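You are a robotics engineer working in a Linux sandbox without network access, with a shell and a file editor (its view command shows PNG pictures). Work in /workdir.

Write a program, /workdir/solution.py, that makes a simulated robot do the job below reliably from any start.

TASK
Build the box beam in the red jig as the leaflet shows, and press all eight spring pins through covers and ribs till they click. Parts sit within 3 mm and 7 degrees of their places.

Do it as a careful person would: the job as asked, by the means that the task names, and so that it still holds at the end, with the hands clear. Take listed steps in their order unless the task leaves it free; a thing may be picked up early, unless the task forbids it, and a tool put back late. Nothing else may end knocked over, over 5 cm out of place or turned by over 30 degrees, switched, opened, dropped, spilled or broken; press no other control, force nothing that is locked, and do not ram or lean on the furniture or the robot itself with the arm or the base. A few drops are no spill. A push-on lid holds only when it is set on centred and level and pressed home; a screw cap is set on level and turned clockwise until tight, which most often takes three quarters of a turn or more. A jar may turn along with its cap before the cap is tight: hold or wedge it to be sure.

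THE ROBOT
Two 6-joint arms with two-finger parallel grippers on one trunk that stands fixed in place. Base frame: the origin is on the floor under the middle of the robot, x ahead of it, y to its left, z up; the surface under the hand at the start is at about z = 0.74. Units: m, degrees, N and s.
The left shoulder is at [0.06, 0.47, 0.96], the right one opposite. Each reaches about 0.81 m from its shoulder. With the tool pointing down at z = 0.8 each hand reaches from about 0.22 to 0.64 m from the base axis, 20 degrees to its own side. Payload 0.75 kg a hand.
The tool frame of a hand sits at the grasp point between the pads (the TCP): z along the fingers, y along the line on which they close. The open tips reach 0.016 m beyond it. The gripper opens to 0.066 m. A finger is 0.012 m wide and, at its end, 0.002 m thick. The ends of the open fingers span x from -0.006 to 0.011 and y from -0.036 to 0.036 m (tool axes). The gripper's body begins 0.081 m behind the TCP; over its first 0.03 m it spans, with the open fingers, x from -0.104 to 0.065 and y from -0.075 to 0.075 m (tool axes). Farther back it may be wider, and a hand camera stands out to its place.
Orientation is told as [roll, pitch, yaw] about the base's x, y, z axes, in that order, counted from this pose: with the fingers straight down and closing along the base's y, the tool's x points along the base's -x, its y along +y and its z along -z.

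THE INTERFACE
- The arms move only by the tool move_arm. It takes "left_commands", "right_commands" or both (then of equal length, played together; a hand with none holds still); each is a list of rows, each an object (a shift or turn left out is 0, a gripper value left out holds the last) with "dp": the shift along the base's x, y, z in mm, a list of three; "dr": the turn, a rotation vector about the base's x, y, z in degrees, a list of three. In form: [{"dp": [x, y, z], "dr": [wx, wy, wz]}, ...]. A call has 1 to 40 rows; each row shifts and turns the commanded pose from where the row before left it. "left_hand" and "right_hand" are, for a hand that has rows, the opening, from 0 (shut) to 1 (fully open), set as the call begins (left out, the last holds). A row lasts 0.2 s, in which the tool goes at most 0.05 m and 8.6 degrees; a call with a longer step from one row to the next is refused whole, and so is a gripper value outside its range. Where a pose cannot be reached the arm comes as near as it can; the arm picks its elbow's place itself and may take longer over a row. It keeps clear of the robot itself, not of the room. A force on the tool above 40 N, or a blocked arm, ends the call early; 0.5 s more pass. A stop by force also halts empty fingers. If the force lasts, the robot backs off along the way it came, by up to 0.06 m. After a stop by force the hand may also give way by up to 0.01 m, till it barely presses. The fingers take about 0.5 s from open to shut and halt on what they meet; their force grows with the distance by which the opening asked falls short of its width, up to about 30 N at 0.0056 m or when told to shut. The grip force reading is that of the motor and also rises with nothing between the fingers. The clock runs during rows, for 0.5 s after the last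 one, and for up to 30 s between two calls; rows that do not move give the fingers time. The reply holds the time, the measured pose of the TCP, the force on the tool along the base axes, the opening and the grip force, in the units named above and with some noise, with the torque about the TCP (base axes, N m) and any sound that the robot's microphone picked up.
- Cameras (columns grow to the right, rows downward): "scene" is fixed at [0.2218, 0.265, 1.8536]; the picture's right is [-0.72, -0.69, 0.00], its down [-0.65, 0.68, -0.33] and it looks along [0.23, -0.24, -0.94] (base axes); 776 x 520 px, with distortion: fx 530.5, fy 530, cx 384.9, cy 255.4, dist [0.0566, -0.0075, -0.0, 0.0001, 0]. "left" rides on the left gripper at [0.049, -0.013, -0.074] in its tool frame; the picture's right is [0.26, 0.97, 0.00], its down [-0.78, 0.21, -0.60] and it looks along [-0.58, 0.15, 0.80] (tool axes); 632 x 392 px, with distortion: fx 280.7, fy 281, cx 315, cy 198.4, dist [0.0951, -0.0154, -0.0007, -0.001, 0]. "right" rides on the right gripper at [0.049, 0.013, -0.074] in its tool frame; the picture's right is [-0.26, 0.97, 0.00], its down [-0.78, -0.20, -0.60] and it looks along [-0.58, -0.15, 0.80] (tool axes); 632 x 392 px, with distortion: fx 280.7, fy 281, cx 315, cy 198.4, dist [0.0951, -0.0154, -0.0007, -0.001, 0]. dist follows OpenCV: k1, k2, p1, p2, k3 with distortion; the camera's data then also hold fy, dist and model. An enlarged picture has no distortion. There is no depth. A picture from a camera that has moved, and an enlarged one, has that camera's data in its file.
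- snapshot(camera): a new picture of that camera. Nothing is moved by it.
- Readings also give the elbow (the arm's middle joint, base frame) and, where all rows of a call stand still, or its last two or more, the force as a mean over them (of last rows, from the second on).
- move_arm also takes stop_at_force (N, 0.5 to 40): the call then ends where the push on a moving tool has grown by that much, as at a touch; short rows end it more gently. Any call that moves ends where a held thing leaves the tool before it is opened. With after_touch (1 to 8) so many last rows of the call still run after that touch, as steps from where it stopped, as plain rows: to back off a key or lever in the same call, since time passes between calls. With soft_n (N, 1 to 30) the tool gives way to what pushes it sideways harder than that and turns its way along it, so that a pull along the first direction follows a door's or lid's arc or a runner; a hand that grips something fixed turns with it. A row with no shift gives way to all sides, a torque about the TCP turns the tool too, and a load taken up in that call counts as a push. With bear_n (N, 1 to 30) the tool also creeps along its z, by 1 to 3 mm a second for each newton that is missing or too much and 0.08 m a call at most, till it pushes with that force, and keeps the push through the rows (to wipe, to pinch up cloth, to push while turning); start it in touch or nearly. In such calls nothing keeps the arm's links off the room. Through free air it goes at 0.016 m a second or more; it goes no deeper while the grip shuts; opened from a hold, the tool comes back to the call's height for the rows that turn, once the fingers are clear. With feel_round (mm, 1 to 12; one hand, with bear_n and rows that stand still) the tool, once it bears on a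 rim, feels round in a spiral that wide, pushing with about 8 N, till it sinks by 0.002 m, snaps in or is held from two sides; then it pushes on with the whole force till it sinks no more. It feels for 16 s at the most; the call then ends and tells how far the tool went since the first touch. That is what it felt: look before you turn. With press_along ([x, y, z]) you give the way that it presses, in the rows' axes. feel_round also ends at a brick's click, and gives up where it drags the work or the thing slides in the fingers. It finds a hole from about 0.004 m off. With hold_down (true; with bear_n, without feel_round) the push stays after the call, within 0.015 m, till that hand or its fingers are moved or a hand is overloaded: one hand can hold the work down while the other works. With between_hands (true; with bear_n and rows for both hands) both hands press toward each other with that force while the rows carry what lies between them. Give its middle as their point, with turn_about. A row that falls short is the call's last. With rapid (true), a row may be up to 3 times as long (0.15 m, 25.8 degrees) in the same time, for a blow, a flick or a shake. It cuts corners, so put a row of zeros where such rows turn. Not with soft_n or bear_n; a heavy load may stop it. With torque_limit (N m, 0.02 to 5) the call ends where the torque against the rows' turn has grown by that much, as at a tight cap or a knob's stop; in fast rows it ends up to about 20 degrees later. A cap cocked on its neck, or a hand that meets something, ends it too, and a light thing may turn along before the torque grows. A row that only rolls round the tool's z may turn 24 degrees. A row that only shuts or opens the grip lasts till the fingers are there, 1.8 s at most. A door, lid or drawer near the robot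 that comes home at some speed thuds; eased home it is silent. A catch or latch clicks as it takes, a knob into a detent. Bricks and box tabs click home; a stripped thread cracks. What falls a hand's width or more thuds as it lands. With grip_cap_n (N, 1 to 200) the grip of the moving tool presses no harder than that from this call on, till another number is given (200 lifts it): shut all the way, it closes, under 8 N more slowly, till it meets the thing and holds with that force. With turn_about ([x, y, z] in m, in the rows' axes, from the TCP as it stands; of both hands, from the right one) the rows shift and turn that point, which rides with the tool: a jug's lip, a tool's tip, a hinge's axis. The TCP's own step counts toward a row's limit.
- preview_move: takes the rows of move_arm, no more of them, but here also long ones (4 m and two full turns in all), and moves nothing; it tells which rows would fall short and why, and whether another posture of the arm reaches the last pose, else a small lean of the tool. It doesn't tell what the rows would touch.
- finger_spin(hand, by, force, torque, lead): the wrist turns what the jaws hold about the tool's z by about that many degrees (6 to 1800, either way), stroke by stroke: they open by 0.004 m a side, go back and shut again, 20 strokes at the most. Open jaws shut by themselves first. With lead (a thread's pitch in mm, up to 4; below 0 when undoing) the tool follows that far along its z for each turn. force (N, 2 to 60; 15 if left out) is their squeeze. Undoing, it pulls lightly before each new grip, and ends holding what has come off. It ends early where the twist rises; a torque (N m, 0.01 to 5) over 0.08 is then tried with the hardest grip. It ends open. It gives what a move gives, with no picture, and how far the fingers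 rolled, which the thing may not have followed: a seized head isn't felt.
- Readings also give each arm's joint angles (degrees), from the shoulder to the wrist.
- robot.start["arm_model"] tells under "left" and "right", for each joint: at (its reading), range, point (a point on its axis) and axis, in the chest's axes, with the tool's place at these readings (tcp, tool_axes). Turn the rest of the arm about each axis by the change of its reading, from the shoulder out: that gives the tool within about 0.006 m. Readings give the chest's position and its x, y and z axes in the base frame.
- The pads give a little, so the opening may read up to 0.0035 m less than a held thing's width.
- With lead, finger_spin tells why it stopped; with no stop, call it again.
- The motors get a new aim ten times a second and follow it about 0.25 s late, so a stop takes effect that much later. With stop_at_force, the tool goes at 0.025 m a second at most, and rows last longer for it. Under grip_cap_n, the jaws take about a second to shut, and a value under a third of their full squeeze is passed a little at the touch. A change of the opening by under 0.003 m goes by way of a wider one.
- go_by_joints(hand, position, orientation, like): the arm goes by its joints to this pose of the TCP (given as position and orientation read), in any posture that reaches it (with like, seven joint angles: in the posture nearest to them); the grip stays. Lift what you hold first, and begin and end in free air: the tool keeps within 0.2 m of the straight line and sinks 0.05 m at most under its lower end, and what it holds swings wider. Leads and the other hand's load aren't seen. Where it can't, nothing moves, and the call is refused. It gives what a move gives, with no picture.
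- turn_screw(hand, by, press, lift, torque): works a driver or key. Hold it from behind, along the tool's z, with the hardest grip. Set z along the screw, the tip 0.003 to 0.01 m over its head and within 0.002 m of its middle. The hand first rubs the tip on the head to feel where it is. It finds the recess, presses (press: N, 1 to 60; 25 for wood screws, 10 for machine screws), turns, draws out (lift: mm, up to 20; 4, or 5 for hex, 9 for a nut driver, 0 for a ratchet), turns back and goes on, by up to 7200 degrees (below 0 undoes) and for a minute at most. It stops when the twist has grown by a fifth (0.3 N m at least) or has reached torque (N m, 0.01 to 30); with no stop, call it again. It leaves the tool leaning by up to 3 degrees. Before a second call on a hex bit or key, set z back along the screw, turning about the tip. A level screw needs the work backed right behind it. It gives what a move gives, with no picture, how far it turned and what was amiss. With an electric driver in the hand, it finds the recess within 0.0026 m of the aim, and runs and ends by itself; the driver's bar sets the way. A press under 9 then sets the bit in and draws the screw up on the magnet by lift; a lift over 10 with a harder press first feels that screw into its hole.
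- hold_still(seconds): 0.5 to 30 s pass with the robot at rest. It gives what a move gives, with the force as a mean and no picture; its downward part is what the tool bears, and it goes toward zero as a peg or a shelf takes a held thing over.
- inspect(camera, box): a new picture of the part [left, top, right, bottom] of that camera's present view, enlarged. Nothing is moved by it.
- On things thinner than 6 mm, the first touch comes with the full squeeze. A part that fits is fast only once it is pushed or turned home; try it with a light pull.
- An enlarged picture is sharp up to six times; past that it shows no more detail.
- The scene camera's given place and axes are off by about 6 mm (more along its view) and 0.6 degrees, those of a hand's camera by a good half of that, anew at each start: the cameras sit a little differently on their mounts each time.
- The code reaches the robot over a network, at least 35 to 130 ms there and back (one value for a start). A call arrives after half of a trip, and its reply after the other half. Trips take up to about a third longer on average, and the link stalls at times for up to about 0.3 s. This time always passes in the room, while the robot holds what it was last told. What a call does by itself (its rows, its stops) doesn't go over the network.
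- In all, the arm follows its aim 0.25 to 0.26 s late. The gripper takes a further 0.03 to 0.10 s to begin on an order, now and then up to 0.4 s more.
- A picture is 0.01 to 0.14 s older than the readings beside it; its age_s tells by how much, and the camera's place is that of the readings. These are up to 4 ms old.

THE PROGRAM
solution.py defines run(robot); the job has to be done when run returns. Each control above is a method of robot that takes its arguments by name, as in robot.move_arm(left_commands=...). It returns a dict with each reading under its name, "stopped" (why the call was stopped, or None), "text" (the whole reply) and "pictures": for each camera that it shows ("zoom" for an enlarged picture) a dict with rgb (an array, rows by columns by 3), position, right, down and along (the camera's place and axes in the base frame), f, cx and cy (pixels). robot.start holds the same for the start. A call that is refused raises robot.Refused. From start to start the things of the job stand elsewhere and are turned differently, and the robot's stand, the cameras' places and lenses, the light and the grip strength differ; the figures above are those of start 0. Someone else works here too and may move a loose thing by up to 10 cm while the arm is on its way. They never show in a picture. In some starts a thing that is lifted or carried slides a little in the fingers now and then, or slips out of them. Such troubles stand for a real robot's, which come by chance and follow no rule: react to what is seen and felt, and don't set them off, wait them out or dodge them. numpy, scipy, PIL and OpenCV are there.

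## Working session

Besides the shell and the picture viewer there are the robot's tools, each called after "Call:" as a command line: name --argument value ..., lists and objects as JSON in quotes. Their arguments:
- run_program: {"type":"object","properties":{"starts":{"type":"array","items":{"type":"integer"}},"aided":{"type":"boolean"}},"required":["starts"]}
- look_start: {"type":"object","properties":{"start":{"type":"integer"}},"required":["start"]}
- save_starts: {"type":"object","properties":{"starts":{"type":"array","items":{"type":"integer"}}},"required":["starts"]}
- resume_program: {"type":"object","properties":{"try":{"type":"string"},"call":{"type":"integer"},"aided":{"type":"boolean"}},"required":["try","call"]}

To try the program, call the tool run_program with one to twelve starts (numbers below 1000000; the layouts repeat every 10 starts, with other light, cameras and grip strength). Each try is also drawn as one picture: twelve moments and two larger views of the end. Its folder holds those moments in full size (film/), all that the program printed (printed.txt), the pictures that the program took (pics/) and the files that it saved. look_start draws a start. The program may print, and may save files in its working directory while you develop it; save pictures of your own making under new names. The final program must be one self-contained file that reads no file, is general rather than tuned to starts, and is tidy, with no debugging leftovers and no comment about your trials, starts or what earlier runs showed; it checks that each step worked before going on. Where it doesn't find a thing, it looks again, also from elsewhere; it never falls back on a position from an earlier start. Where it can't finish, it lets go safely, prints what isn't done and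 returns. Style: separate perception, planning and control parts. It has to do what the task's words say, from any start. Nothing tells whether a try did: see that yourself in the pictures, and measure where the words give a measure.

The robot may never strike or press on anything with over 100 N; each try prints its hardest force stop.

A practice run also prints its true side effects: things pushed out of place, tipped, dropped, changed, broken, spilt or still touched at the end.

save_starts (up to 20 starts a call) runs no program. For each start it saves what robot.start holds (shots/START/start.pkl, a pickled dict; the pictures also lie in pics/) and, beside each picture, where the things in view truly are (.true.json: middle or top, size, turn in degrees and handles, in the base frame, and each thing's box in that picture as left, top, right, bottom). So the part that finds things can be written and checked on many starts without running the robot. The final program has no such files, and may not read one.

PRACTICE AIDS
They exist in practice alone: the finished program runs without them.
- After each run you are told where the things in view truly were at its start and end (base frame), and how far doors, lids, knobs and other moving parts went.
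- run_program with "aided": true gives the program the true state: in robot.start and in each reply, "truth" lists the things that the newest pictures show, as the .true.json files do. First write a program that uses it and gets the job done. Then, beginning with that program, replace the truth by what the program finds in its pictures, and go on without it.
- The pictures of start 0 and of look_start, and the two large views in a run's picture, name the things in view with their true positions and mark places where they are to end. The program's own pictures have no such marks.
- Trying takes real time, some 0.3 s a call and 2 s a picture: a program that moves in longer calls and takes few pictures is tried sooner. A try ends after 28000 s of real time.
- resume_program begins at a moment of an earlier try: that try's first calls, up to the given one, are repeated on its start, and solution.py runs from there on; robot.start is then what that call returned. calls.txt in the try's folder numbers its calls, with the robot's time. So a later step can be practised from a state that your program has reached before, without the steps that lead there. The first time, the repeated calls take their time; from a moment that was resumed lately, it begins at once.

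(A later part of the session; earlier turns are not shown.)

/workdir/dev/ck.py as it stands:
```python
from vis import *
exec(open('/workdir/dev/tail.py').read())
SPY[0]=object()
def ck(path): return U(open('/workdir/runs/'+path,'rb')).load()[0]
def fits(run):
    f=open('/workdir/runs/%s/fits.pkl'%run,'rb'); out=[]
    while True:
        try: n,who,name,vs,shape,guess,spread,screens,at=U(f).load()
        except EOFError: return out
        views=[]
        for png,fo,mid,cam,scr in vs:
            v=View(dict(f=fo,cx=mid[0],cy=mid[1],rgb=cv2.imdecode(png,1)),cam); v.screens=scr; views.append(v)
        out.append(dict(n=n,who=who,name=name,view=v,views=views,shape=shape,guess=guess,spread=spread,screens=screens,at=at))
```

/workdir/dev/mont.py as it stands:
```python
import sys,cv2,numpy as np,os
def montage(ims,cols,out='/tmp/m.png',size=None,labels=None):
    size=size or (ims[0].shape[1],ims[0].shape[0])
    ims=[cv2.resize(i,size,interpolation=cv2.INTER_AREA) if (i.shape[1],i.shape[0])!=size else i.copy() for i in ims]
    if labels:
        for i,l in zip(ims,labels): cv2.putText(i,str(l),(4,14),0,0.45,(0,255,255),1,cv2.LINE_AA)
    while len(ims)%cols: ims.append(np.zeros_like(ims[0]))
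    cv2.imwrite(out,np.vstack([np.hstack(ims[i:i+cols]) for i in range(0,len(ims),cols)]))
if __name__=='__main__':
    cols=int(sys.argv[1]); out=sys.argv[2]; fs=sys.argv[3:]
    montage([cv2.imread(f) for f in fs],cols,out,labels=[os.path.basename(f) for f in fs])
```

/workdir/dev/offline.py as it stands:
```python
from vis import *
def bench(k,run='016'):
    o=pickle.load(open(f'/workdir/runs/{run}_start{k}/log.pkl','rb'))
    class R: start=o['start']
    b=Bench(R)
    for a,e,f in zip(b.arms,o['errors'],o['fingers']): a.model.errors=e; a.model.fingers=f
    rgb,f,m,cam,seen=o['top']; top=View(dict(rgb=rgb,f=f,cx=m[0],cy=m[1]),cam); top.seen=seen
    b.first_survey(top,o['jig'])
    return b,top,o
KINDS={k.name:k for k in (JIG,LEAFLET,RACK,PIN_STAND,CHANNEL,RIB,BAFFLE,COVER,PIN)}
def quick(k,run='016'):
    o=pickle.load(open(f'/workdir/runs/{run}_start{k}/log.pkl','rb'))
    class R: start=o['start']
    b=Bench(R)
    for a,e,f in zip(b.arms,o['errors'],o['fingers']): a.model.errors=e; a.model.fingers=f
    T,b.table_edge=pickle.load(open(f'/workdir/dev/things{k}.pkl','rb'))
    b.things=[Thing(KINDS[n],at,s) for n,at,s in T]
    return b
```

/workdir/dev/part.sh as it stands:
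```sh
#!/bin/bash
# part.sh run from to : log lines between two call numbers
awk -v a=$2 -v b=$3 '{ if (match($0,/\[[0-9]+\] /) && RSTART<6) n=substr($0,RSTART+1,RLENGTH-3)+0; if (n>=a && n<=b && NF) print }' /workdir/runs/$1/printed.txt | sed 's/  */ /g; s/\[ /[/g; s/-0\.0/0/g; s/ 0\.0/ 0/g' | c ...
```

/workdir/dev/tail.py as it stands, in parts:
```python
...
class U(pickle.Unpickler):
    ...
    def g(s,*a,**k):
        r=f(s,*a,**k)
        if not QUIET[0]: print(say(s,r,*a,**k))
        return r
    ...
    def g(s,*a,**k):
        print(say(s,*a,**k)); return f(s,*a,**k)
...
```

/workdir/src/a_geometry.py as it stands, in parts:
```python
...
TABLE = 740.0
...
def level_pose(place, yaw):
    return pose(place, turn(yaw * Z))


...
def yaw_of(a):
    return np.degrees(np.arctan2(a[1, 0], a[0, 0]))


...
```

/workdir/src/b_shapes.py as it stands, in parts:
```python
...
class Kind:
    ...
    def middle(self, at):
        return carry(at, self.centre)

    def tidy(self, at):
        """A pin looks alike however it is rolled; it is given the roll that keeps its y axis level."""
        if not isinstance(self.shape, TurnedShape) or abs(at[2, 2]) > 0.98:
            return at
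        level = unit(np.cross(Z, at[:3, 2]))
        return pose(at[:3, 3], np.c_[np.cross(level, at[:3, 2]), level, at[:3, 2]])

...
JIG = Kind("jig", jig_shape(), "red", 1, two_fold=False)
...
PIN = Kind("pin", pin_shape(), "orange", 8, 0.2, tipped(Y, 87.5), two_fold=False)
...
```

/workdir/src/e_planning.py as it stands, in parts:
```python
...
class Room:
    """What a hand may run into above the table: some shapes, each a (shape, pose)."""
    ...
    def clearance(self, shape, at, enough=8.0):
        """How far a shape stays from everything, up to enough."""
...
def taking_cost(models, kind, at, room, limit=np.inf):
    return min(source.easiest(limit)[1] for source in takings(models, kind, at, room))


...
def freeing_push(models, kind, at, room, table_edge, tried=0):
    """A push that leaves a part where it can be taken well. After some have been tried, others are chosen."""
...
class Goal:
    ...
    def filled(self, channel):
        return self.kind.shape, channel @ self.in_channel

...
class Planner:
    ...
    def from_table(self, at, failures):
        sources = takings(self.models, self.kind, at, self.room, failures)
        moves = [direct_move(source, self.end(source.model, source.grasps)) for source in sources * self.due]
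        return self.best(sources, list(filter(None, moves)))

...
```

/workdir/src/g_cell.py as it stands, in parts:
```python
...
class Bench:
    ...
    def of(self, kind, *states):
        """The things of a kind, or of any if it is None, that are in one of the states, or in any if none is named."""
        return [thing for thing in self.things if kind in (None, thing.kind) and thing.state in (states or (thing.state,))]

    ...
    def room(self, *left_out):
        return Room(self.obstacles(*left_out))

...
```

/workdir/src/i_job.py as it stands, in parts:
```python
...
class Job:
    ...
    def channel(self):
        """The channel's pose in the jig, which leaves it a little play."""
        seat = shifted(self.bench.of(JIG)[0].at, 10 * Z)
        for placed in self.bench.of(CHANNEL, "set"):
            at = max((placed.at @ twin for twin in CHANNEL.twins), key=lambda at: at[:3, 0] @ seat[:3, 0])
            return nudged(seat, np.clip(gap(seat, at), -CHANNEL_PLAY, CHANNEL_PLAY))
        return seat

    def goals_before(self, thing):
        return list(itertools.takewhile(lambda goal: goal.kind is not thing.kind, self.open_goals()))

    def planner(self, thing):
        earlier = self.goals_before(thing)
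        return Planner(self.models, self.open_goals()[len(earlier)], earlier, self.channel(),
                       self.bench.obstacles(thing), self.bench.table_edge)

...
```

```bash
cd /workdir && cat > /tmp/u1.py <<'E'
import sys; sys.path.insert(0,'/workdir/dev')
from ck import *
job=ck('041_start50/ck_71.pkl'); b=job.bench
print('jig',b.of(JIG)[0].at[:3,3],yaw_of(b.of(JIG)[0].at))
for t in b.things: print(t.kind.name,t.kind.middle(t.at).round(),t.state, t.at[:3,2].round(2))
ch=job.channel()
for t in b.of(PIN):
    built=[(o.kind.shape,o.at) for o in b.of(None,'fixed','set')]
    later=Room(built+[g.filled(ch) for g in job.goals_before(t)])
    m=job.planner(t).from_table(t.at,0)
    print(PIN.middle(t.at).round(),'now',taking_cost(job.models,PIN,t.at,b.room(t)),'later',taking_cost(job.models,PIN,t.at,later),'move',m and (m.cost,m.taking_cost,m.side,m.twist,m.grasp.width))
E
python3 /tmp/u1.py; cat /tmp/draw.py | head -40; cat dev/vis.py | head -30
```

```text
jig [558.67 109.61 740.  ] 90.07176862724845
leaflet [844. 130. 869.] fixed [ 0.02 -0.01  1.  ]
jig [559. 110. 751.] fixed [0. 0. 1.]
pin stand [ 587. -168.  747.] fixed [ 0.01 -0.01  1.  ]
rack [600. 388. 751.] fixed [ 0. -0.  1.]
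baffle [600. 348. 779.] loose [ 0. -0.  1.]
baffle [600. 388. 779.] loose [ 0. -0.  1.]
baffle [601. 428. 779.] loose [ 0. -0.  1.]
channel [422.  64. 762.] loose [-0.   -0.01  1.  ]
rib [447. 262. 759.] loose [-0. -0.  1.]
rib [508. 555. 759.] loose [-0. -0.  1.]
rib [493. 151. 759.] loose [ 0. -0.  1.]
rib [340. 299. 759.] loose [0. 0. 1.]
cover [ 470. -159.  748.] loose [-0. -0.  1.]
cover [ 355. -180.  748.] loose [0. 0. 1.]
pin [ 415. -265.  746.] loose [-0.26 -0.96  0.05]
pin [ 600. -304.  746.] loose [0.79 0.61 0.05]
pin [332. 208. 747.] loose [ 0.83 -0.55  0.05]
pin [373. -98. 747.] loose [-0.98 -0.17  0.05]
pin [635.  47. 747.] loose [-0.73 -0.69  0.05]
pin [ 479. -276.  747.] loose [-0.92 -0.39  0.05]
pin [ 637. -222.  746.] loose [0.24 0.97 0.05]
pin [477.  44. 746.] loose [-0.19 -0.98  0.05]
[ 415. -265.  746.] now 1.5152736223734781e-05 later 1.5152736223734781e-05 move (np.float64(2.3803491785953024), np.float64(0.6037474790322049), 'right', array([0, 0]), 12)
[ 600. -304.  746.] now 0.013745476075947918 later 0.013745476075947918 move (np.float64(2.7822535578673953), np.float64(0.009377358747548522), 'right', array([0, 0]), 12)
[332. 208. 747.] now 1.5152736223734781e-05 later 1.5152736223734781e-05 move (np.float64(1.4745186155886623), np.float64(0.0), 'left', array([0, 0]), 12)
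[373. -98. 747.] now 0.017911358465591116 later 0.004368117328399396 move (np.float64(2.4904349011438267), np.float64(0.007932862289169512), 'right', array([0, 0]), 12)
[635.  47. 747.] now inf later inf move None
[ 479. -276.  747.] now 0.004368117328399396 later 0.004368117328399396 move (np.float64(2.7728761991198465), np.float64(0.0), 'right', array([0, 0]), 12)
[ 637. -222.  746.] now inf later inf move None
[477.  44. 746.] now 1.469499475699057 later 0.41241435830951234 move (np.float64(2.7940029385514955), np.float64(1.1694843229628331), 'left', array([0, 0]), 12)
import sys; sys.path.insert(0,'/workdir/dev')
from offline import *
def draw(b,s=0.8):
    im=np.full((int(620*s),int(1100*s),3),255,np.uint8)
    def px(p): return np.c_[(550-p[:,1])*s,(880-p[:,0])*s].astype(np.int32)
    col={'pin':(0,120,255),'rib':(0,190,190),'cover':(255,100,0),'jig':(0,0,200)}
    for t in b.things:
        if not t.lies(): continue
        for so in t.kind.shape.solids: cv2.polylines(im,[cv2.convexHull(px(carry(t.at,so)))],True,col.get(t.kind.name,(90,90,90)),1,cv2.LINE_AA)
    return im
if __name__=='__main__':
    ims=[]
    for k in map(int,sys.argv[1:]):
        im=draw(quick(k)); cv2.putText(im,str(k),(5,25),0,1,(0,0,0),2); ims.append(im)
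    cv2.imwrite('/tmp/lay.png',np.vstack([np.hstack(ims[i:i+2]) for i in range(0,len(ims),2)]))
import sys,pickle,time,glob
sys.path[:0]=['/workdir/dev']
exec(''.join(open(p).read() for p in sorted(glob.glob('/workdir/src/*.py'))))
from mont import montage
np.set_printoptions(precision=2,suppress=True,linewidth=170)
def overlay(view,items,scale=1,img=None):
    im=cv2.resize(view.rgb[:,:,::-1],None,fx=scale,fy=scale,interpolation=cv2.INTER_CUBIC).copy() if img is None else img
    for shape,at,*rest in items:
        t=Trace(view,shape,at,rest[0] if rest else (),count=2000)
        if not len(t.points): continue
        px,n,_=t.linearise(at); off,st=t.match(px,n,1.5)
        for p,o,s in zip(px,off,st):
            c=(0,255,0) if s>0.3 and abs(o)<1.3 else (0,0,255)
            q=((p+0.5)*scale-0.5).round().astype(int); im[q[1],q[0]]=c
            if scale>1: im[q[1]:q[1]+2,q[0]:q[0]+2]=c
    return im
def load(run,zoom=True):
    L=pickle.load(open(f'/workdir/runs/{run}/log.pkl','rb'))
    return [l for l in L if l[0]=='pic' and (not zoom or 'dist' not in l[3])]
```

View /workdir/runs/041_start50/film.png

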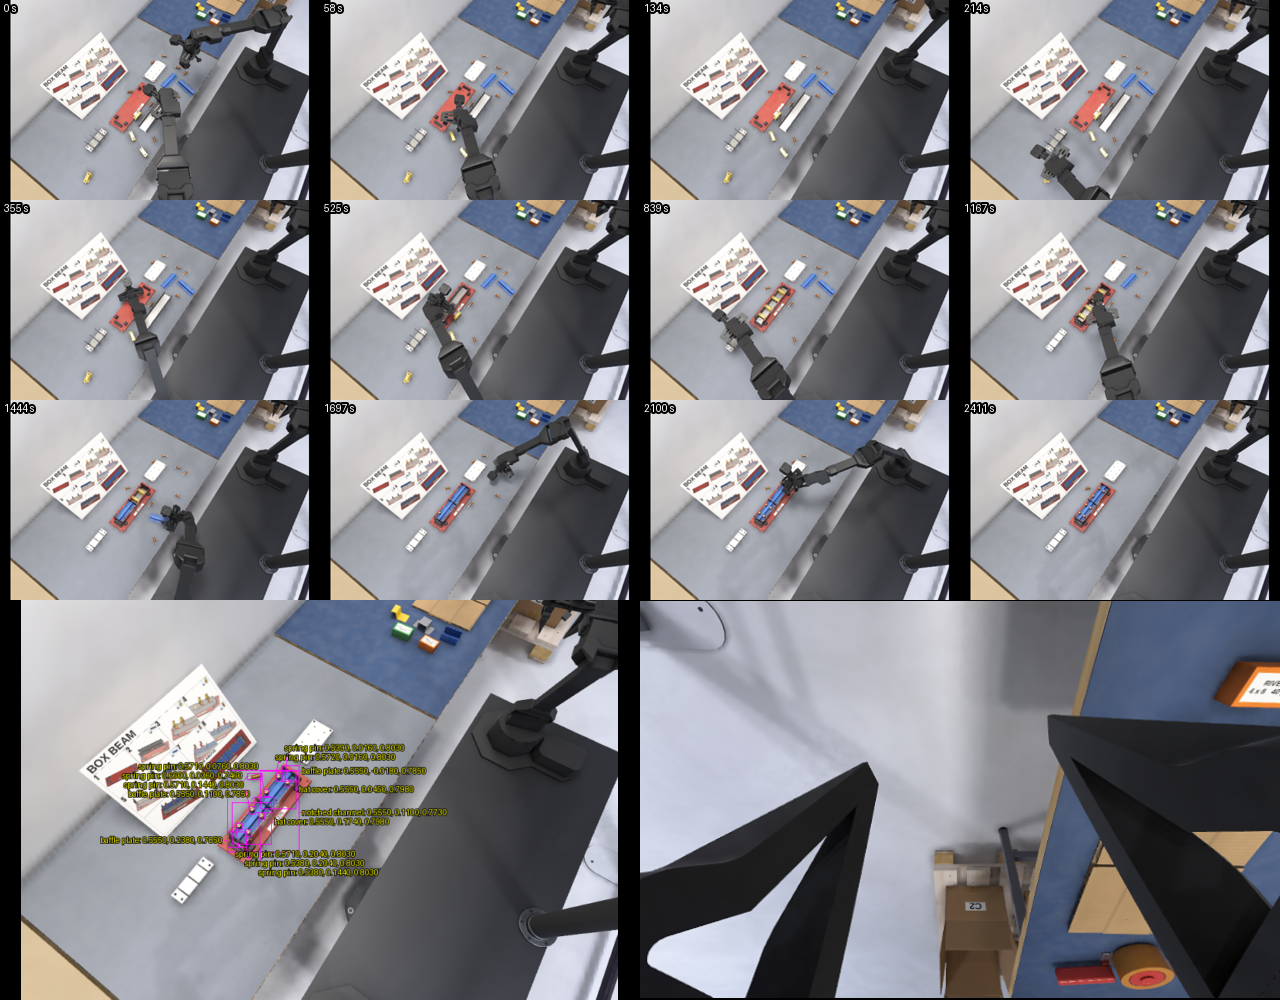

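```bash
cd /workdir && ls shots; ls runs | grep 'start.*0$'; grep -n 'PUSH\|^PICK pin\|^!!\|RESULT' runs/036_start10/printed.txt | sed 's/  */ /g' | cut -c1-200 | head -40; cat dev/offline.py; cat src/d_kinematics.py
```

```text
0
1
2
3
4
5
6
7
8
9
002_start0
003_start0
004_start0
005_start0
008_start0
009_start0
010_start0
011_start0
012_start0
013_start0
014_start0
015_start0
016_start0
017_start0
018_start0
019_start0
020_start0
021_start0
022_start0
023_start0
036_start10
037_start10
041_start50
3:PICK pin [636. 47. 747.] by left t47L o66.0 w45 sk36 cost 10.3 final False
11:!! [58] the fingers shut to 12 mm on the pin
15:PICK pin [647. 48. 746.] by left t44L o38 w12 sk-12 cost 5.8 final False
18:!! [76] the pin is not where it was
94:!! [153] the rib is held up, 41 mm short
140:!! [195] the rib is held up, 40 mm short
176:!! [227] the left arm's move ended early: stopped in row 9 (left hand): the held thing left the tool; the commanded pose is now the measured one
180:!! [242] no hand gets at the rib
183:!! [254] no hand gets at the rib
186:!! [266] no hand gets at the rib
189:!! [278] no hand gets at the rib
192:!! [290] no hand gets at the rib
195:!! [302] no hand gets at the rib
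198:!! [314] no hand gets at the rib
201:!! [326] no hand gets at the rib
203:RESULT 4 calls 326 real 478
from vis import *
def bench(k,run='016'):
    o=pickle.load(open(f'/workdir/runs/{run}_start{k}/log.pkl','rb'))
    class R: start=o['start']
    b=Bench(R)
    for a,e,f in zip(b.arms,o['errors'],o['fingers']): a.model.errors=e; a.model.fingers=f
    rgb,f,m,cam,seen=o['top']; top=View(dict(rgb=rgb,f=f,cx=m[0],cy=m[1]),cam); top.seen=seen
    b.first_survey(top,o['jig'])
    return b,top,o
KINDS={k.name:k for k in (JIG,LEAFLET,RACK,PIN_STAND,CHANNEL,RIB,BAFFLE,COVER,PIN)}
def quick(k,run='016'):
    o=pickle.load(open(f'/workdir/runs/{run}_start{k}/log.pkl','rb'))
    class R: start=o['start']
    b=Bench(R)
    for a,e,f in zip(b.arms,o['errors'],o['fingers']): a.model.errors=e; a.model.fingers=f
    T,b.table_edge=pickle.load(open(f'/workdir/dev/things{k}.pkl','rb'))
    b.things=[Thing(KINDS[n],at,s) for n,at,s in T]
    return b

# ======================================================================================
# PLANNING: the arms' kinematics
# ======================================================================================

USED_JOINTS = [0, 1, 3, 4, 5, 6]
SHOULDER_STRENGTH = 8.6  # N m: against more than this a shoulder may hold and sink, but not rise


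def about_y(degrees):
    c, s = np.cos(np.radians(degrees)), np.sin(np.radians(degrees))
    return np.array([[c, 0, s], [0, 1, 0], [-s, 0, c]])


def about_z(degrees):
    c, s = np.cos(np.radians(degrees)), np.sin(np.radians(degrees))
    return np.array([[c, -s, 0], [s, c, 0], [0, 0, 1]])


def read_pose(reply, side):
    rotation = Rotation.from_euler("xyz", reply[f"{side}_orientation"], degrees=True).as_matrix()
    return pose(1000 * np.array(reply[f"{side}_position"]), rotation @ POINTING_DOWN)


class Linkage:
    """An arm as its readings describe it: waist, shoulder, elbow and a wrist of three joints."""

    def __init__(self, model, chest):
        points = 1000 * (np.array(model["point"]) + chest)
        self.shoulder, self.sense = points[1], model["axis"][0][2]
        upper = points[3] - points[1]
        self.upper, self.fore = np.linalg.norm(upper), np.linalg.norm(points[5] - points[3])
        self.hand = np.linalg.norm(1000 * (np.array(model["tcp"]) + chest) - points[5])
        self.crook = np.degrees(np.arctan2(upper @ np.cross(model["axis"][1], Z), upper[2])) - model["at"][1]
        self.limits = np.array(model["range"])[USED_JOINTS] + np.outer([2, 0.4, 2, 2, 2, 2], [1, -1])
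        self.limits[2, 0] = self.crook + 6

    def chain(self, q):
        """The tool's pose, and a point on each joint's axis with that axis."""
        waist = about_z(self.sense * q[0])
        elbow = self.shoulder + self.upper * waist @ about_y(q[1] + self.crook)[:, 2]
        forearm = waist @ about_y(q[1] + q[2]) @ about_z(self.sense * q[3])
        wrist = elbow + self.fore * forearm[:, 2]
        tool = forearm @ about_y(q[4]) @ about_z(self.sense * q[5])
        points = np.array([self.shoulder, self.shoulder, elbow, wrist, wrist, wrist])
        axes = np.array([self.sense * Z, waist[:, 1], waist[:, 1],
                         self.sense * forearm[:, 2], forearm[:, 1], self.sense * tool[:, 2]])
        return pose(wrist + self.hand * tool[:, 2], tool), points, axes

    def tool(self, q):
        return self.chain(q)[0]

    def jacobian(self, q):
        """The tool's nudge for one degree of each joint."""
        tool, points, axes = self.chain(q)
        return np.vstack([np.cross(axes, tool[:3, 3] - points).T * (np.pi / 180), axes.T])

    def solve(self, tools):
        """Joint angles for tool poses, with the elbow up and the wrist bent down; out of reach, at full stretch."""
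        reach = tools[..., :3, 3] - self.hand * tools[..., :3, 2] - self.shoulder
        cosine = ((reach ** 2).sum(-1) - self.upper ** 2 - self.fore ** 2) / (2 * self.upper * self.fore)
        bend, bearing = np.arccos(np.clip(cosine, -1, 1)), np.arctan2(reach[..., 1], reach[..., 0])
        lean = (np.arctan2(np.hypot(reach[..., 0], reach[..., 1]), reach[..., 2])
                - np.arctan2(self.fore * np.sin(bend), self.upper + self.fore * np.cos(bend)))
        cb, sb, cp, sp = (f(a)[..., None] for a in (bearing, lean + bend) for f in (np.cos, np.sin))
        out = cb * tools[..., 0, :3] + sb * tools[..., 1, :3]
        across = cb * tools[..., 1, :3] - sb * tools[..., 0, :3]
        under, along = cp * out - sp * tools[..., 2, :3], sp * out + cp * tools[..., 2, :3]
        q = np.degrees(np.stack([self.sense * bearing, lean, bend, self.sense * np.arctan2(across[..., 2], under[..., 2]),
                                 np.arccos(np.clip(along[..., 2], -1, 1)),
                                 self.sense * np.arctan2(along[..., 1], -along[..., 0])], -1))
        return q + [0, -self.crook, self.crook, 0, 0, 0]

    def blend(self, q, tool):
        """Joint angles from their coarse readings and the finer reading of the tool's pose."""
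        weights = 1 / np.array([0.1, 0.1, 0.1, 0.05, 0.05, 0.05])
        rows = np.vstack([self.jacobian(q) * weights[:, None], np.eye(6) / 0.1])
        return q + np.linalg.lstsq(rows, np.r_[gap(self.tool(q), tool) * weights, np.zeros(6)], rcond=None)[0]

    def loads(self, q, payload):
        """Roughly the torque about each joint (N m) of the arm's own weight and of a payload (N)."""
        tool, points, axes = self.chain(q)
        lumps = [(5.1, points[2], 1), (3.2, points[3], 2), (4.5, (points[3] + tool[:3, 3]) / 2, 5),
                 (payload, carry(tool, 12 * Z), 5)]
        return sum(weight * (np.cross(at - points, -Z) * axes).sum(1) * (np.arange(6) <= last)
                   for weight, at, last in lumps) / 1000


class ArmModel:
    """An arm as it truly stands: its joints' zero points are off, and so is its camera's place beside the fingers."""

    ERRORS = [1.5, 1.0, 1.0, 3.0, 2.0, 3.0, 2.0, 2.0, 2.0, 0.4, 0.4, 0.4]

    def __init__(self, start, side):
        self.side = side
        self.linkage = Linkage(start["arm_model"][side], start["chest position"])
        self.told_fingers = inverse(told_camera(start["pictures"][side])) @ read_pose(start, side)
        self.fingers = self.told_fingers
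        self.errors = np.zeros(12)

    def tool(self, q, errors=None):
        errors = self.errors if errors is None else errors
        return self.linkage.tool(q + errors[:6]) @ nudged(np.eye(4), errors[6:])

    def camera(self, q, errors=None):
        return self.tool(q, errors) @ inverse(self.fingers)

    def joints(self, tools, near=None):
        q = self.linkage.solve(tools @ inverse(nudged(np.eye(4), self.errors[6:]))) - self.errors[:6]
        q[..., 5] = (q[..., 5] + 180) % 360 - 180
        if near is not None:
            q[..., 5] += 360 * np.round((near[5] - q[..., 5]) / 360)
        return q

    def outward(self, tool):
        return unit((tool[:3, 3] - self.linkage.hand * tool[:3, 2] - self.linkage.shoulder) * [1, 1, 0])

    def spare_shoulder(self, start, path, payload):
        """The path, bent outward wherever an overloaded shoulder would have to rise: there the elbow does the lifting."""
        spared = [start]
        for q in path:
            tool = self.tool(q)
            if self.linkage.loads(spared[-1], payload)[1] > SHOULDER_STRENGTH:
                while q[1] < spared[-1][1] - 0.1 and q[2] > self.linkage.crook + 15:
                    tool = shifted(tool, 0.5 * self.outward(tool))
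                    q = self.joints(tool, q)
            spared.append(q)
        return spared[1:]

    def strain(self, q):
        """A cost for postures near full stretch, near a straight wrist or near a joint's end; infinite past them."""
        bend, wrist = q[..., 2] - self.linkage.crook, q[..., 4]
        cost = (np.maximum(50 - bend, 0) / 18) ** 2 + (np.maximum(42 - wrist, 0) / 16) ** 2
        cost += (np.maximum(np.abs(q[..., 5]) - 155, 0) / 8) ** 2 + (np.maximum(np.abs(q[..., 3]) - 70, 0) / 30) ** 2
        room = np.minimum(q - self.linkage.limits[:, 0], self.linkage.limits[:, 1] - q)
        cost += np.maximum(4 - room[..., 1], 0) ** 2 / 6
        inside = (room > [2, 0.2, 2, 2, 2, 2]).all(-1)
        return np.where(inside & (bend > 17) & (wrist > 13) & (np.abs(q[..., 3]) < 120), cost, np.inf)


class Calibration:
    """Finds both arms' errors and the jig's pose from the hand cameras' sightings of the jig and of the fingers."""

    def __init__(self, models, jig):
        self.models, self.sightings, self.finger_fits = models, [], {model: [] for model in models}
        self.prior = np.r_[np.zeros(24), jig[:2, 3], yaw_of(jig)]
        self.prior_doubt = np.r_[ArmModel.ERRORS, ArmModel.ERRORS, 15, 15, 1.0]
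        self.terms, self.spread = self.prior.copy(), np.diag(self.prior_doubt ** 2)

    def jig(self, terms=None):
        x, y, yaw = (self.terms if terms is None else terms)[24:]
        return level_pose((x, y, TABLE), yaw)

    def _misfit(self, model, q, seen):
        """How far a pose seen from the camera is off the jig's, and how that changes with the terms."""
        first = 12 * self.models.index(model)

        def misfit(terms):
            return gap(self.jig(terms), model.camera(q, terms[first:first + 12]) @ seen)

        now = misfit(self.terms)
        return now, np.column_stack([(misfit(self.terms + step) - now) / 0.01 for step in 0.01 * np.eye(27)])

    def expected_doubt(self, model, q):
        change = self._misfit(model, q, inverse(model.camera(q)) @ self.jig())[1]
        return change @ self.spread @ change.T + doubt(1.0, 0.3)

    def see_fingers(self, model, fit):
        """Takes a fit of the fingers, made in the camera's own frame."""
        fits = self.finger_fits[model]
        fits.append(fit)
        weights = [np.linalg.inv(f.spread + doubt(0.1, 0.05)) for f in fits]
        pull = sum(weight @ gap(model.told_fingers, f.at) for weight, f in zip(weights, fits))
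        model.fingers = nudged(model.told_fingers, np.linalg.solve(sum(weights), pull))

    def see_jig(self, model, q, seen, spread):
        """Takes the jig's pose in the camera's frame, and solves for all terms anew; odd sightings count for less."""
        self.sightings.append((model, q, seen, np.linalg.inv(spread + doubt(0.35, 0.12))))
        for round_ in range(5):
            normal = np.diag(self.prior_doubt ** -2.0)
            pull = normal @ (self.prior - self.terms)
            for *sighting, weight in self.sightings:
                misfit, change = self._misfit(*sighting)
                weight = weight / (1 + (misfit @ weight @ misfit / 40) * (round_ > 1))
                normal += change.T @ weight @ change
                pull -= change.T @ weight @ misfit
            self.spread = np.linalg.inv(normal)
            self.terms = self.terms + self.spread @ pull
        for model, errors in zip(self.models, self.terms[:24].reshape(2, 12)):
            model.errors = errors
```

```bash
cd /workdir && dev/part.sh 041_start50 71 170 200 | grep -v SURVEY | head -70; ls runs/041_start50/v0[7-9]*.jpg runs/041_start50/v1[2-5][0-9].jpg; sed -n 1,183p src/b_shapes.py
```

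```text
 [73] resting_fit 0.45/0.40 n88 d [1.1 -0.2 -0.2 0 -0.1 0]
 [73] resting_fit 0.37/0.25 n84 d [1.7 -2.0 0.1 -0.1 0.1 4.6]
PUSH pin [637. 47. 746.] by left t43H way [10. -12. 0.]
 [75] resting_fit 0.46/0.39 n86 d [0.5 -0.4 -0.2 0 0 -0.5]
 [75] resting_fit 0.37/0.23 n84 d [0.8 -1.9 0.1 -0.2 0.2 4.3]
 [76] glide [0.9 0 1.0 -0.2 0 0]
 [77] step h4 [0.2 -0.3 4.8] rot 0.5
 [78] step h0 [-0.6 -0.4 -0.2] rot 0.3
 [79] glide [0.4 0.2 0 -0.1 -0.1 0]
 [80] step h0 [-0.2 -0.5 0] rot 0.2
 [81] glide [0.1 -1.0 -0.7 -0.1 -0.1 0.1]
PUSH pin [644. 38. 747.] by left t49L way [18. 19. 0.]
 [96] resting_fit 0.47/0.40 n98 d [1.3 -0.6 -0.3 -0.2 0.2 1.8]
 [96] resting_fit 0.35/0.25 n90 d [3.8 -4.0 0.6 -0.8 0.6 8.6]
PUSH pin [646. 37. 746.] by left t49L way [15. 7. 0.]
 [98] resting_fit 0.51/0.43 n98 d [0.5 0.1 -0.3 0.3 -0.3 0.1]
 [98] resting_fit 0.37/0.29 n93 d [2.7 -3.1 0.3 -1.0 0.5 9.9]
 [99] glide [-2.0 0.7 -1.0 0 0.1 -0.2]
 [100] step h4 [0.6 -1.9 3.9] rot 0.4
 [101] step h0 [-0.3 -1.2 -0.5] rot 0.7
 [102] glide [-4.0 -4.9 -0.8 -0.2 0.6 -0.4]
 [103] step h0 [-1.9 0.5 -2.3] rot 1.1
 [104] glide [-0.3 -0.4 -3.2 0.2 0.3 -0.3]
SEARCH ['rib']
 [118] look_at [342. 298. 740.] from [4. -56. 191.]
PUSH pin [656. 44. 747.] by left t49L way [16. 2. 0.]
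 [120] resting_fit 0.44/0.37 n84 d [0.8 -1.3 -0.3 -0.1 0.1 -1.1]
 [120] resting_fit 0.30/0.26 n82 d [1.0 -0.3 0.2 -0.3 0.3 0.6]
PUSH pin [656. 43. 746.] by left t49L way [4. -15. 0.]
 [122] resting_fit 0.49/0.43 n94 d [1.0 0.5 -0.2 0.1 -0.1 0.4]
 [122] resting_fit 0.36/0.27 n88 d [2.2 -2.0 0.5 -0.9 0.7 7.6]
 [123] glide [-0.6 -0.9 1.9 -0.2 -0.3 0]
 [124] step h4 [-0.2 -1.0 2.8] rot 0.3
 [125] step h0 [1.6 0.2 1.3] rot 0.9
 [126] glide [0.1 1.1 -1.3 0.1 0.1 0.1]
 [127] step h0 [-0.3 1.1 -1.3] rot 0.5
 [128] glide [-1.0 -0.3 -2.4 0 0.3 -0.2]
PUSH pin [661. 37. 746.] by left t49L way [7. 15. 0.]
 [143] resting_fit 0.42/0.34 n76 d [1.4 -0.9 0.1 0.2 -0.1 2.7]
 [143] resting_fit 0.34/0.32 n69 d [4.0 -2.3 0.4 -0.3 0.3 5.5]
PUSH pin [637. -222. 746.] by right t22L way [-4. -16. 0.]
 [148] resting_fit 0.78/0.67 n162 d [2.3 -2.2 -1.0 -0.2 -0.1 0.3]
 [148] resting_fit 0.45/0.42 n62 d [-0.6 -3.1 -0.2 0.1 0 -8.0]
 [148] resting_fit 0.45/0.41 n49 d [6.2 -4.2 -0.1 0.1 -0.1 -7.1]
PUSH pin [641. -219. 746.] by right t22H way [-8. -14. 0.]
 [151] resting_fit 0.78/0.64 n224 d [0.3 -1.0 0.2 -0.3 -0.2 0]
 [151] resting_fit 0.37/0.27 n80 d [3.0 -0.3 -0.2 -0.2 0.1 -6.7]
 [151] resting_fit 0.50/0.48 n87 d [-1.7 0.7 -0.2 0.1 0 -3.8]
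PUSH pin [639. -225. 746.] by right t22H way [-7. -15. 0.]
 [153] resting_fit 0.78/0.64 n230 d [0.0 0.1 -0.1 -0.1 -0.1 0]
 [153] resting_fit 0.48/0.45 n88 d [0.1 0 -0.2 0 0 0.1]
 [153] resting_fit 0.36/0.30 n79 d [2.4 0 -0.2 -0.2 0.1 -5.0]
 [154] glide [-0.9 -0.4 -1.6 -0.1 0.1 -0.2]
 [155] step h4 [-0.1 -0.2 3.7] rot 0.4
 [156] step h0 [0.3 -0.1 1.1] rot 0.4
 [157] glide [2.2 2.6 3.1 0.2 -0.3 -0.3]
 [158] step h0 [2.0 2.5 2.7] rot 0.7
 [159] glide [1.0 -0.4 -1.0 0 0.1 -0.3]
SEARCH ['rib']
runs/041_start50/v073.jpg
runs/041_start50/v075.jpg
runs/041_start50/v096.jpg
runs/041_start50/v098.jpg
runs/041_start50/v120.jpg
runs/041_start50/v122.jpg
runs/041_start50/v143.jpg
runs/041_start50/v148.jpg
runs/041_start50/v151.jpg
runs/041_start50/v153.jpg


RIB_NOTCHES, BAFFLE_NOTCHES = (-103, -25, 25, 103), (-128, 0, 128)
COVER_HOLES = [(x, y) for x in (-30, 30) for y in (-16.5, 16.5)]
RACK_SLOTS = [pose((x, 0, 6)) for x in (-40, 0, 40)]
CHANNEL_PLAY = np.array([0.6, 0.6, 0, 0, 0, 0.25])
PIN_SHOULDER, PIN_COLLAR, PIN_LENGTH = 12.8, 38.5, 45.0


def channel_shape():
    shape, crest = Shape(), [(-135, 46)]
    for n in sorted(RIB_NOTCHES + BAFFLE_NOTCHES):
        crest += [(n - 3.4, 46), (n - 1.4, 43), (n - 1.4, 31), (n + 1.4, 31), (n + 1.4, 43), (n + 3.4, 46)]
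    crest += [(135, 46)]
    teeth = [(-135, 31), (-135, 43)] + crest + [(135, 43), (135, 31)]
    for side in (1, -1):
        for y, foot in ((27, 0), (25, 2)):
            shape.line(shape.lift([(-135, foot)] + crest + [(135, foot)], 1, side * y), True)
            shape.line([(side * 135, -y, foot), (side * 135, y, foot)])
        for x, z in crest:
            shape.line([(x, side * 27, z), (x, side * 25, z)])
        shape.solid(rectangle(-135, 135, 0, 31), 1, side * 27, side * 25)
        for first in range(0, len(teeth), 6):
            shape.solid(teeth[first:first + 6], 1, side * 27, side * 25)
    shape.solid(rectangle(-135, 135, -27, 27), 2, 0, 2)
    return shape


def web_shape(back, front, height):
    """The plate with two ears that ribs and baffles have in common."""
    shape, lower = Shape(), [(22.5, 0), (24.6, 2.6), (24.6, 29.5)]
    shape.prism(mirrored(lower + [(30, 29.5), (30, height)]), 0, back, front, convex=False)
    shape.solid(mirrored(lower), 0, back, front)
    shape.solid(rectangle(-30, 30, 29.5, height), 0, back, front)
    for x in (back, front):
        shape.ring((0, 18), 8.1, 0, x)
    return shape


def rib_shape():
    shape = web_shape(-9, -7, 38)
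    shape.prism(rectangle(-7, 9, -24.55, 24.55), 2, 36, 38)
    shape.prism(rectangle(-7, 9, -22.5, 22.5), 2, 0, 1.6)
    for y in (-16.5, 16.5):
        shape.ring((1, y), 2.6, 2, 38)
    return shape


def baffle_shape():
    shape = web_shape(-1, 1, 66)
    for x in (-1, 1):
        shape.ring((0, 57), 3.35, 0, x)
    return shape


def cover_shape():
    shape = Shape()
    shape.prism(mirrored([(5.5, 15), (5.5, 0), (24.5, 0), (24.5, 2), (7.5, 2), (7.5, 17)]), 0, -62.5, 62.5, convex=False)
    shape.solid(rectangle(-7.5, 7.5, 15, 17), 0, -62.5, 62.5)
    for side in (1, -1):
        shape.solid(rectangle(side * 5.5, side * 24.5, 0, 2), 0, -62.5, 62.5)
        shape.solid(rectangle(side * 5.5, side * 7.5, 0, 17), 0, -62.5, 62.5)
    for hole in COVER_HOLES:
        shape.ring(hole, 2.85, 2, 2)
    return shape


def pin_shape():
    return TurnedShape([(0, 0.7), (3.8, 2.1), (PIN_SHOULDER, 2.1), (PIN_SHOULDER, 6), (35.4, 6), (35.4, 7),
                        (PIN_COLLAR, 7), (PIN_COLLAR, 3.5), (PIN_LENGTH, 3.5)], rims=[0, 2, 3, 5, 6, 7, 8])


def jig_shape():
    shape = box_shape((-164.7, -54.75, 0.3), (164.7, 54.75, 9.1))
    shape.line(shape.lift(rectangle(-45.4, 45.4, 35.7, 50.2), 2, 10.1), True)
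    for end in (1, -1):
        shape.prism([(end * x, z) for x, z in ((135.6, 10), (149, 10), (149, 22.25), (138.45, 22.25), (135.6, 17.4))],
                    1, -26.95, 26.95)
        for side in (1, -1):
            shape.prism([(side * y, z) for y, z in ((27.55, 10), (43, 10), (43, 22.25), (30.4, 22.25), (27.55, 17.4))],
                        0, end * 105.1, end * 125)
            shape.ring((end * 155, side * 45), 3.5, 2, 10.2)
    return shape


def stand_shape(half_length, half_width, height, bolt, holes=()):
    """A plain block bolted to the table: the baffles' rack, or the pins' stand."""
    shape = box_shape((-half_length, -half_width, 0), (half_length, half_width, height))
    for signs in itertools.product((1, -1), repeat=2):
        shape.ring(np.multiply(signs, bolt), 3.4, 2, height + 0.5)
        for hole in holes:
            shape.ring(np.multiply(signs, hole), 2.6, 2, height)
    return shape


def fingers_shape(width):
    """The fingers as their own camera sees them, in the tool's frame."""
    shape, half = Shape(), width / 2 - 0.1
    for side in (1, -1):
        tip = np.array([(7.5, half, 16), (7.5, half + 1.5, 16), (-2.5, half + 1.5, 16), (-2.5, half, 16)]) * [1, side, 1]
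        root = np.array([(18, half + 3.7, -34), (18.5, half + 20.6, -34),
                         (-19, half + 20.6, -34), (-19, half + 4.5, -34)]) * [1, side, 1]
        shape.line(tip, True)
        for a, b in zip(tip, root):
            shape.line([a, a + 0.8 * (b - a)])
        shape.solids.append(np.vstack([tip, root]))
        shape.solids.append(np.vstack([root, [(x, side * (half + y), -64) for x in (-27, 27) for y in (5, 25)],
                                       [(27, side * (half + y), -45) for y in (5, 22)]]))
    return shape


def leaflet_shape():
    """The leaflet's stand, from the middle of its lower edge; it leans back along x."""
    shape = Shape()
    shape.line([(152, -211, 264), (0, -211, 0), (0, 211, 0), (152, 211, 264)])
    shape.solid([(0, 0), (152, 264), (190, 0)], 1, -211, 211)
    return shape


class Kind:
    """A sort of thing. Its rests are the ways it can lie on the table, its twins the turns that leave it alike.

    Its clarity is the least share of its edges that a picture of it shows.
    """

    def __init__(self, name, shape, colour, count=1, weight=0.0, rests=(np.eye(4),), two_fold=True):
        self.name, self.shape, self.colour, self.count, self.weight = name, shape, colour, count, weight
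        self.twins = [np.eye(4)] + [level_pose((0, 0, 0), 180)] * two_fold
        self.rests = []
        for rest in rests:
            corners = carry(rest, shape.corners())
            self.rests.append(shifted(rest, -np.r_[(corners.min(0) + corners.max(0))[:2] / 2, corners[:, 2].min()]))
        self.centre = (shape.corners().min(0) + shape.corners().max(0)) / 2
        self.clarity = 0.33 if isinstance(shape, TurnedShape) else 0.4

    def middle(self, at):
        return carry(at, self.centre)

    def tidy(self, at):
        """A pin looks alike however it is rolled; it is given the roll that keeps its y axis level."""
        if not isinstance(self.shape, TurnedShape) or abs(at[2, 2]) > 0.98:
            return at
        level = unit(np.cross(Z, at[:3, 2]))
        return pose(at[:3, 3], np.c_[np.cross(level, at[:3, 2]), level, at[:3, 2]])

    def agree(self, one, other):
        """Whether two poses are the same but for the play that a part has in its place."""
        corners = self.shape.corners() * ([0, 0, 1] if isinstance(self.shape, TurnedShape) else 1)
        return bool((np.abs(carry(one, corners) - carry(other, corners)) < [3.5, 3.5, 2.0]).all())

    def flips(self, at):
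        """The pose, and those turned over about its middle, which have much the same outline."""
        return [at] + [at @ pose(self.centre, turn(180 * axis)) @ pose(-self.centre) for axis in (X, Y, Z)]

    def lies_flat(self, at):
        """Whether a pose is one of its rests on the table."""
        return any(angle_between(at[2, :3], rest[2, :3]) < 4 and abs(self.middle(at)[2] - self.middle(rest)[2] - TABLE) < 2.5
                   for rest in self.rests)

    def resemble(self, one, other):
        """Whether two poses on the table could be taken for each other from afar."""
        return np.linalg.norm(self.middle(one) - self.middle(other)) < 9 and abs(np.sin(np.radians(gap(one, other)[5]))) < 0.2

    def overlap(self, one, other):
        """Whether two poses are too near each other to belong to two things."""
        return np.linalg.norm(self.middle(one) - self.middle(other)) < 0.8 * np.ptp(self.shape.corners(), axis=0).min() + 1


def tipped(axis, *angles):
    return [pose(rotation=turn(angle * axis)) for angle in angles]


JIG = Kind("jig", jig_shape(), "red", 1, two_fold=False)
LEAFLET = Kind("leaflet", leaflet_shape(), "white", 1, two_fold=False)
RACK = Kind("rack", stand_shape(65.2, 20.2, 21.3, (56, 12)), "plain", 1)
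PIN_STAND = Kind("pin stand", stand_shape(78, 40.2, 16, (75, 37), [(18, 20), (54, 20)]), "white", 1)
CHANNEL = Kind("channel", channel_shape(), "plain", 1, 5.8)
RIB = Kind("rib", rib_shape(), "gold", 4, 0.5, tipped(Y, 0, -90, 90, 180), two_fold=False)
BAFFLE = Kind("baffle", baffle_shape(), "dark", 3, 0.5, tipped(Y, 90))
FULL_RACK = Kind("full rack", joined([(RACK.shape, np.eye(4))] + [(BAFFLE.shape, slot) for slot in RACK_SLOTS]), "plain", 1)
COVER = Kind("cover", cover_shape(), "blue", 2, 1.5, tipped(X, 0, 180, 138.6))
PIN = Kind("pin", pin_shape(), "orange", 8, 0.2, tipped(Y, 87.5), two_fold=False)
PLATES = (CHANNEL, RIB, BAFFLE, COVER)
```

```bash
cd /workdir && python3 - <<'E'
import cv2,numpy as np
ims=[cv2.imread('runs/041_start50/v%03d.jpg'%n) for n in (75,98,122,143)]
ims=[cv2.resize(i,None,fx=0.62,fy=0.62,interpolation=cv2.INTER_AREA) for i in ims]
cv2.imwrite('/tmp/m.jpg',np.vstack([np.hstack(ims[:2]),np.hstack(ims[2:])]))
E
```

```text
(no output)
```

View /tmp/m.jpg

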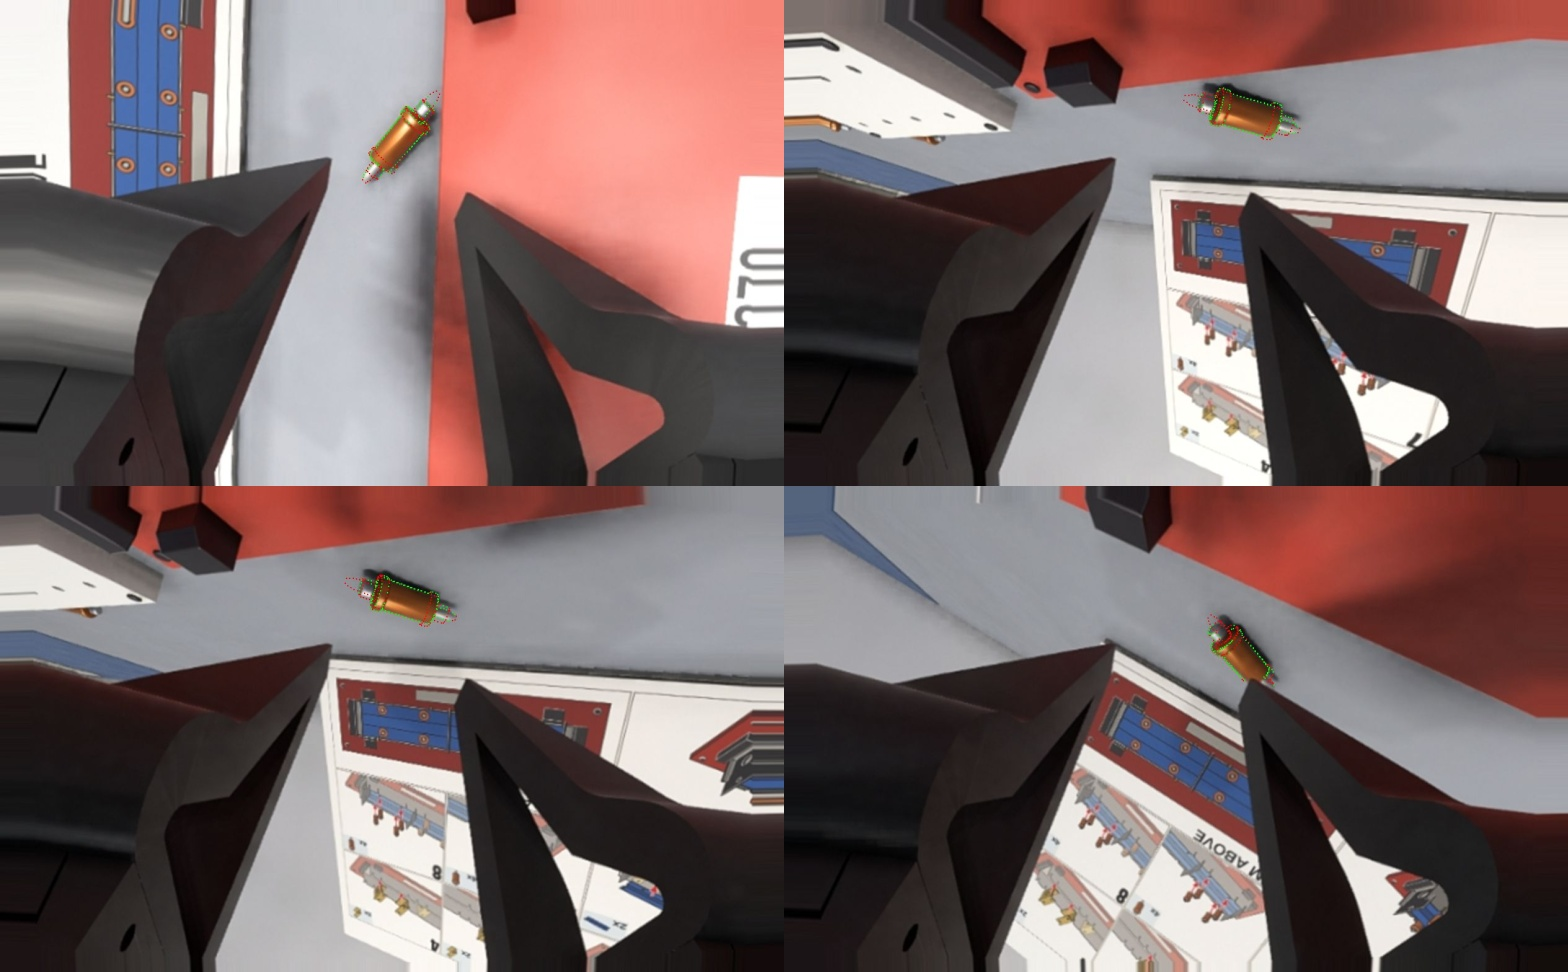

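```bash
cd /workdir && cat > /tmp/u2.py <<'E'
import sys; sys.path.insert(0,'/workdir/dev')
from ck import *
job=ck('041_start50/ck_71.pkl'); b=job.bench
F=[f for f in fits('041_start50') if f['n'] in (73,75,96,98,120,122,143) and f['name']=='PIN']
t=[t for t in b.of(PIN) if abs(PIN.middle(t.at)[1]-47)<2 and PIN.middle(t.at)[0]>600][0]
def d(at): return '%s yaw %.0f'%(PIN.middle(at)[:2].round(),np.degrees(np.arctan2(at[1,2],at[0,2])))
seen=set()
for f in F:
    if f['n'] in seen: continue
    seen.add(f['n']); at=PIN.tidy(f['at'])
    room=b.room(t)
    t0=time.time(); p=freeing_push(job.models,PIN,at,room,b.table_edge,0)
    print(f['n'],d(at),'take %.1f'%taking_cost(job.models,PIN,at,room),'push',p and (round(p.cost,1),p.side,p.way.round(),d(p.outcome),round(taking_cost(job.models,PIN,p.outcome,room),1)),'%.1fs'%(time.time()-t0))
# map of taking costs
room=b.room(t)
for x,y in ((635,47),(645,47),(655,47),(635,70),(645,70),(655,70),(635,100),(645,100),(660,100),(635,130),(650,130),(635,20),(635,0),(645,0),(635,-30)):
    row=[]
    for yaw in range(0,360,20):
        at=level_pose((x,y,TABLE),yaw)@PIN.rests[0]
        c=taking_cost(job.models,PIN,at,room,30) if room.clearance(PIN.shape,at,1)>-0.5 else -1
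        row.append('%4.0f'%c if np.isfinite(c) else '   .')
    print((x,y),''.join(row))
E
python3 /tmp/u2.py
```

```text
73 [637.  47.] yaw -137 take 13.1 push (np.float64(5.1), 'left', array([ 10., -12.,   0.]), '[644.  42.] yaw -113', np.float64(4.4)) 3.4s
75 [637.  47.] yaw -137 take 13.5 push (np.float64(5.2), 'left', array([ 10., -12.,   0.]), '[644.  41.] yaw -114', np.float64(4.5)) 3.4s
96 [646.  37.] yaw -134 take inf push (np.float64(6.7), 'left', array([15.,  7.,  0.]), '[653.  44.] yaw -121', np.float64(4.7)) 2.3s
98 [646.  37.] yaw -134 take inf push (np.float64(7.0), 'left', array([15.,  7.,  0.]), '[653.  44.] yaw -121', np.float64(4.8)) 2.1s
120 [656.  43.] yaw -136 take inf push (np.float64(15.6), 'left', array([  4., -15.,   0.]), '[658.  36.] yaw -109', inf) 3.3s
122 [657.  43.] yaw -136 take inf push (np.float64(15.6), 'left', array([16.,  2.,  0.]), '[667.  48.] yaw -125', inf) 3.5s
143 [663.  36.] yaw -134 take inf push None 4.7s
(635, 47)   -1   9  11  11  10   8   6   5  -1  -1  -1  13  13   5  10   6   4   4
(645, 47)    6   8  12   6   9   6   5   4   3   5   7  12   5  10   8   5   4   5
(655, 47)    7  10  13   .  10   7   5   4   4   6   8  12   5  11   8   6   4   6
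(635, 70)   -1   6   9   9   5   7   5   4  -1  -1  -1  10  10   3   7   4   3   2
(645, 70)    4   6   7   5   3   5   3   3   2   3   5   5   3   3   6   4   3   3
(655, 70)    5   7   4   3   8   5   3   2   3   4   6   4   3   4   6   4   3   3
(635, 100)   -1   4   6   7   3   5   3   3  -1  -1  -1   7   8   2   5   2   2   1
(645, 100)    2   4   5   3   2   4   2   2   2   2   4   4   3   2   4   2   2   2
(660, 100)    4   5   3   3   3   4   2   2   2   3   4   2   3   2   4   3   2   2
(635, 130)   -1   2   5   5   2   2   2   3  -1  -1  -1   5   6   2   3   2   2   1
(650, 130)    1   3   3   2   2   2   1   1   1   1   3   2   2   2   2   2   1   1
(635, 20)   -1   .   .   .   .   .   8   7  -1  -1  -1   .   .   .   .   9   8   7
(635, 0)   -1   .   .   .   .   .  11  10  -1  -1  -1   .   .   .   .   .   .   .
(645, 0)    .   .   .   .   .   .   .  12  11   .  11   .  11   .   .   .   .   .
(635, -30)   -1   6   6   8   .  13   .   .  -1  -1  -1   6   7   .  11  13   .  11
```

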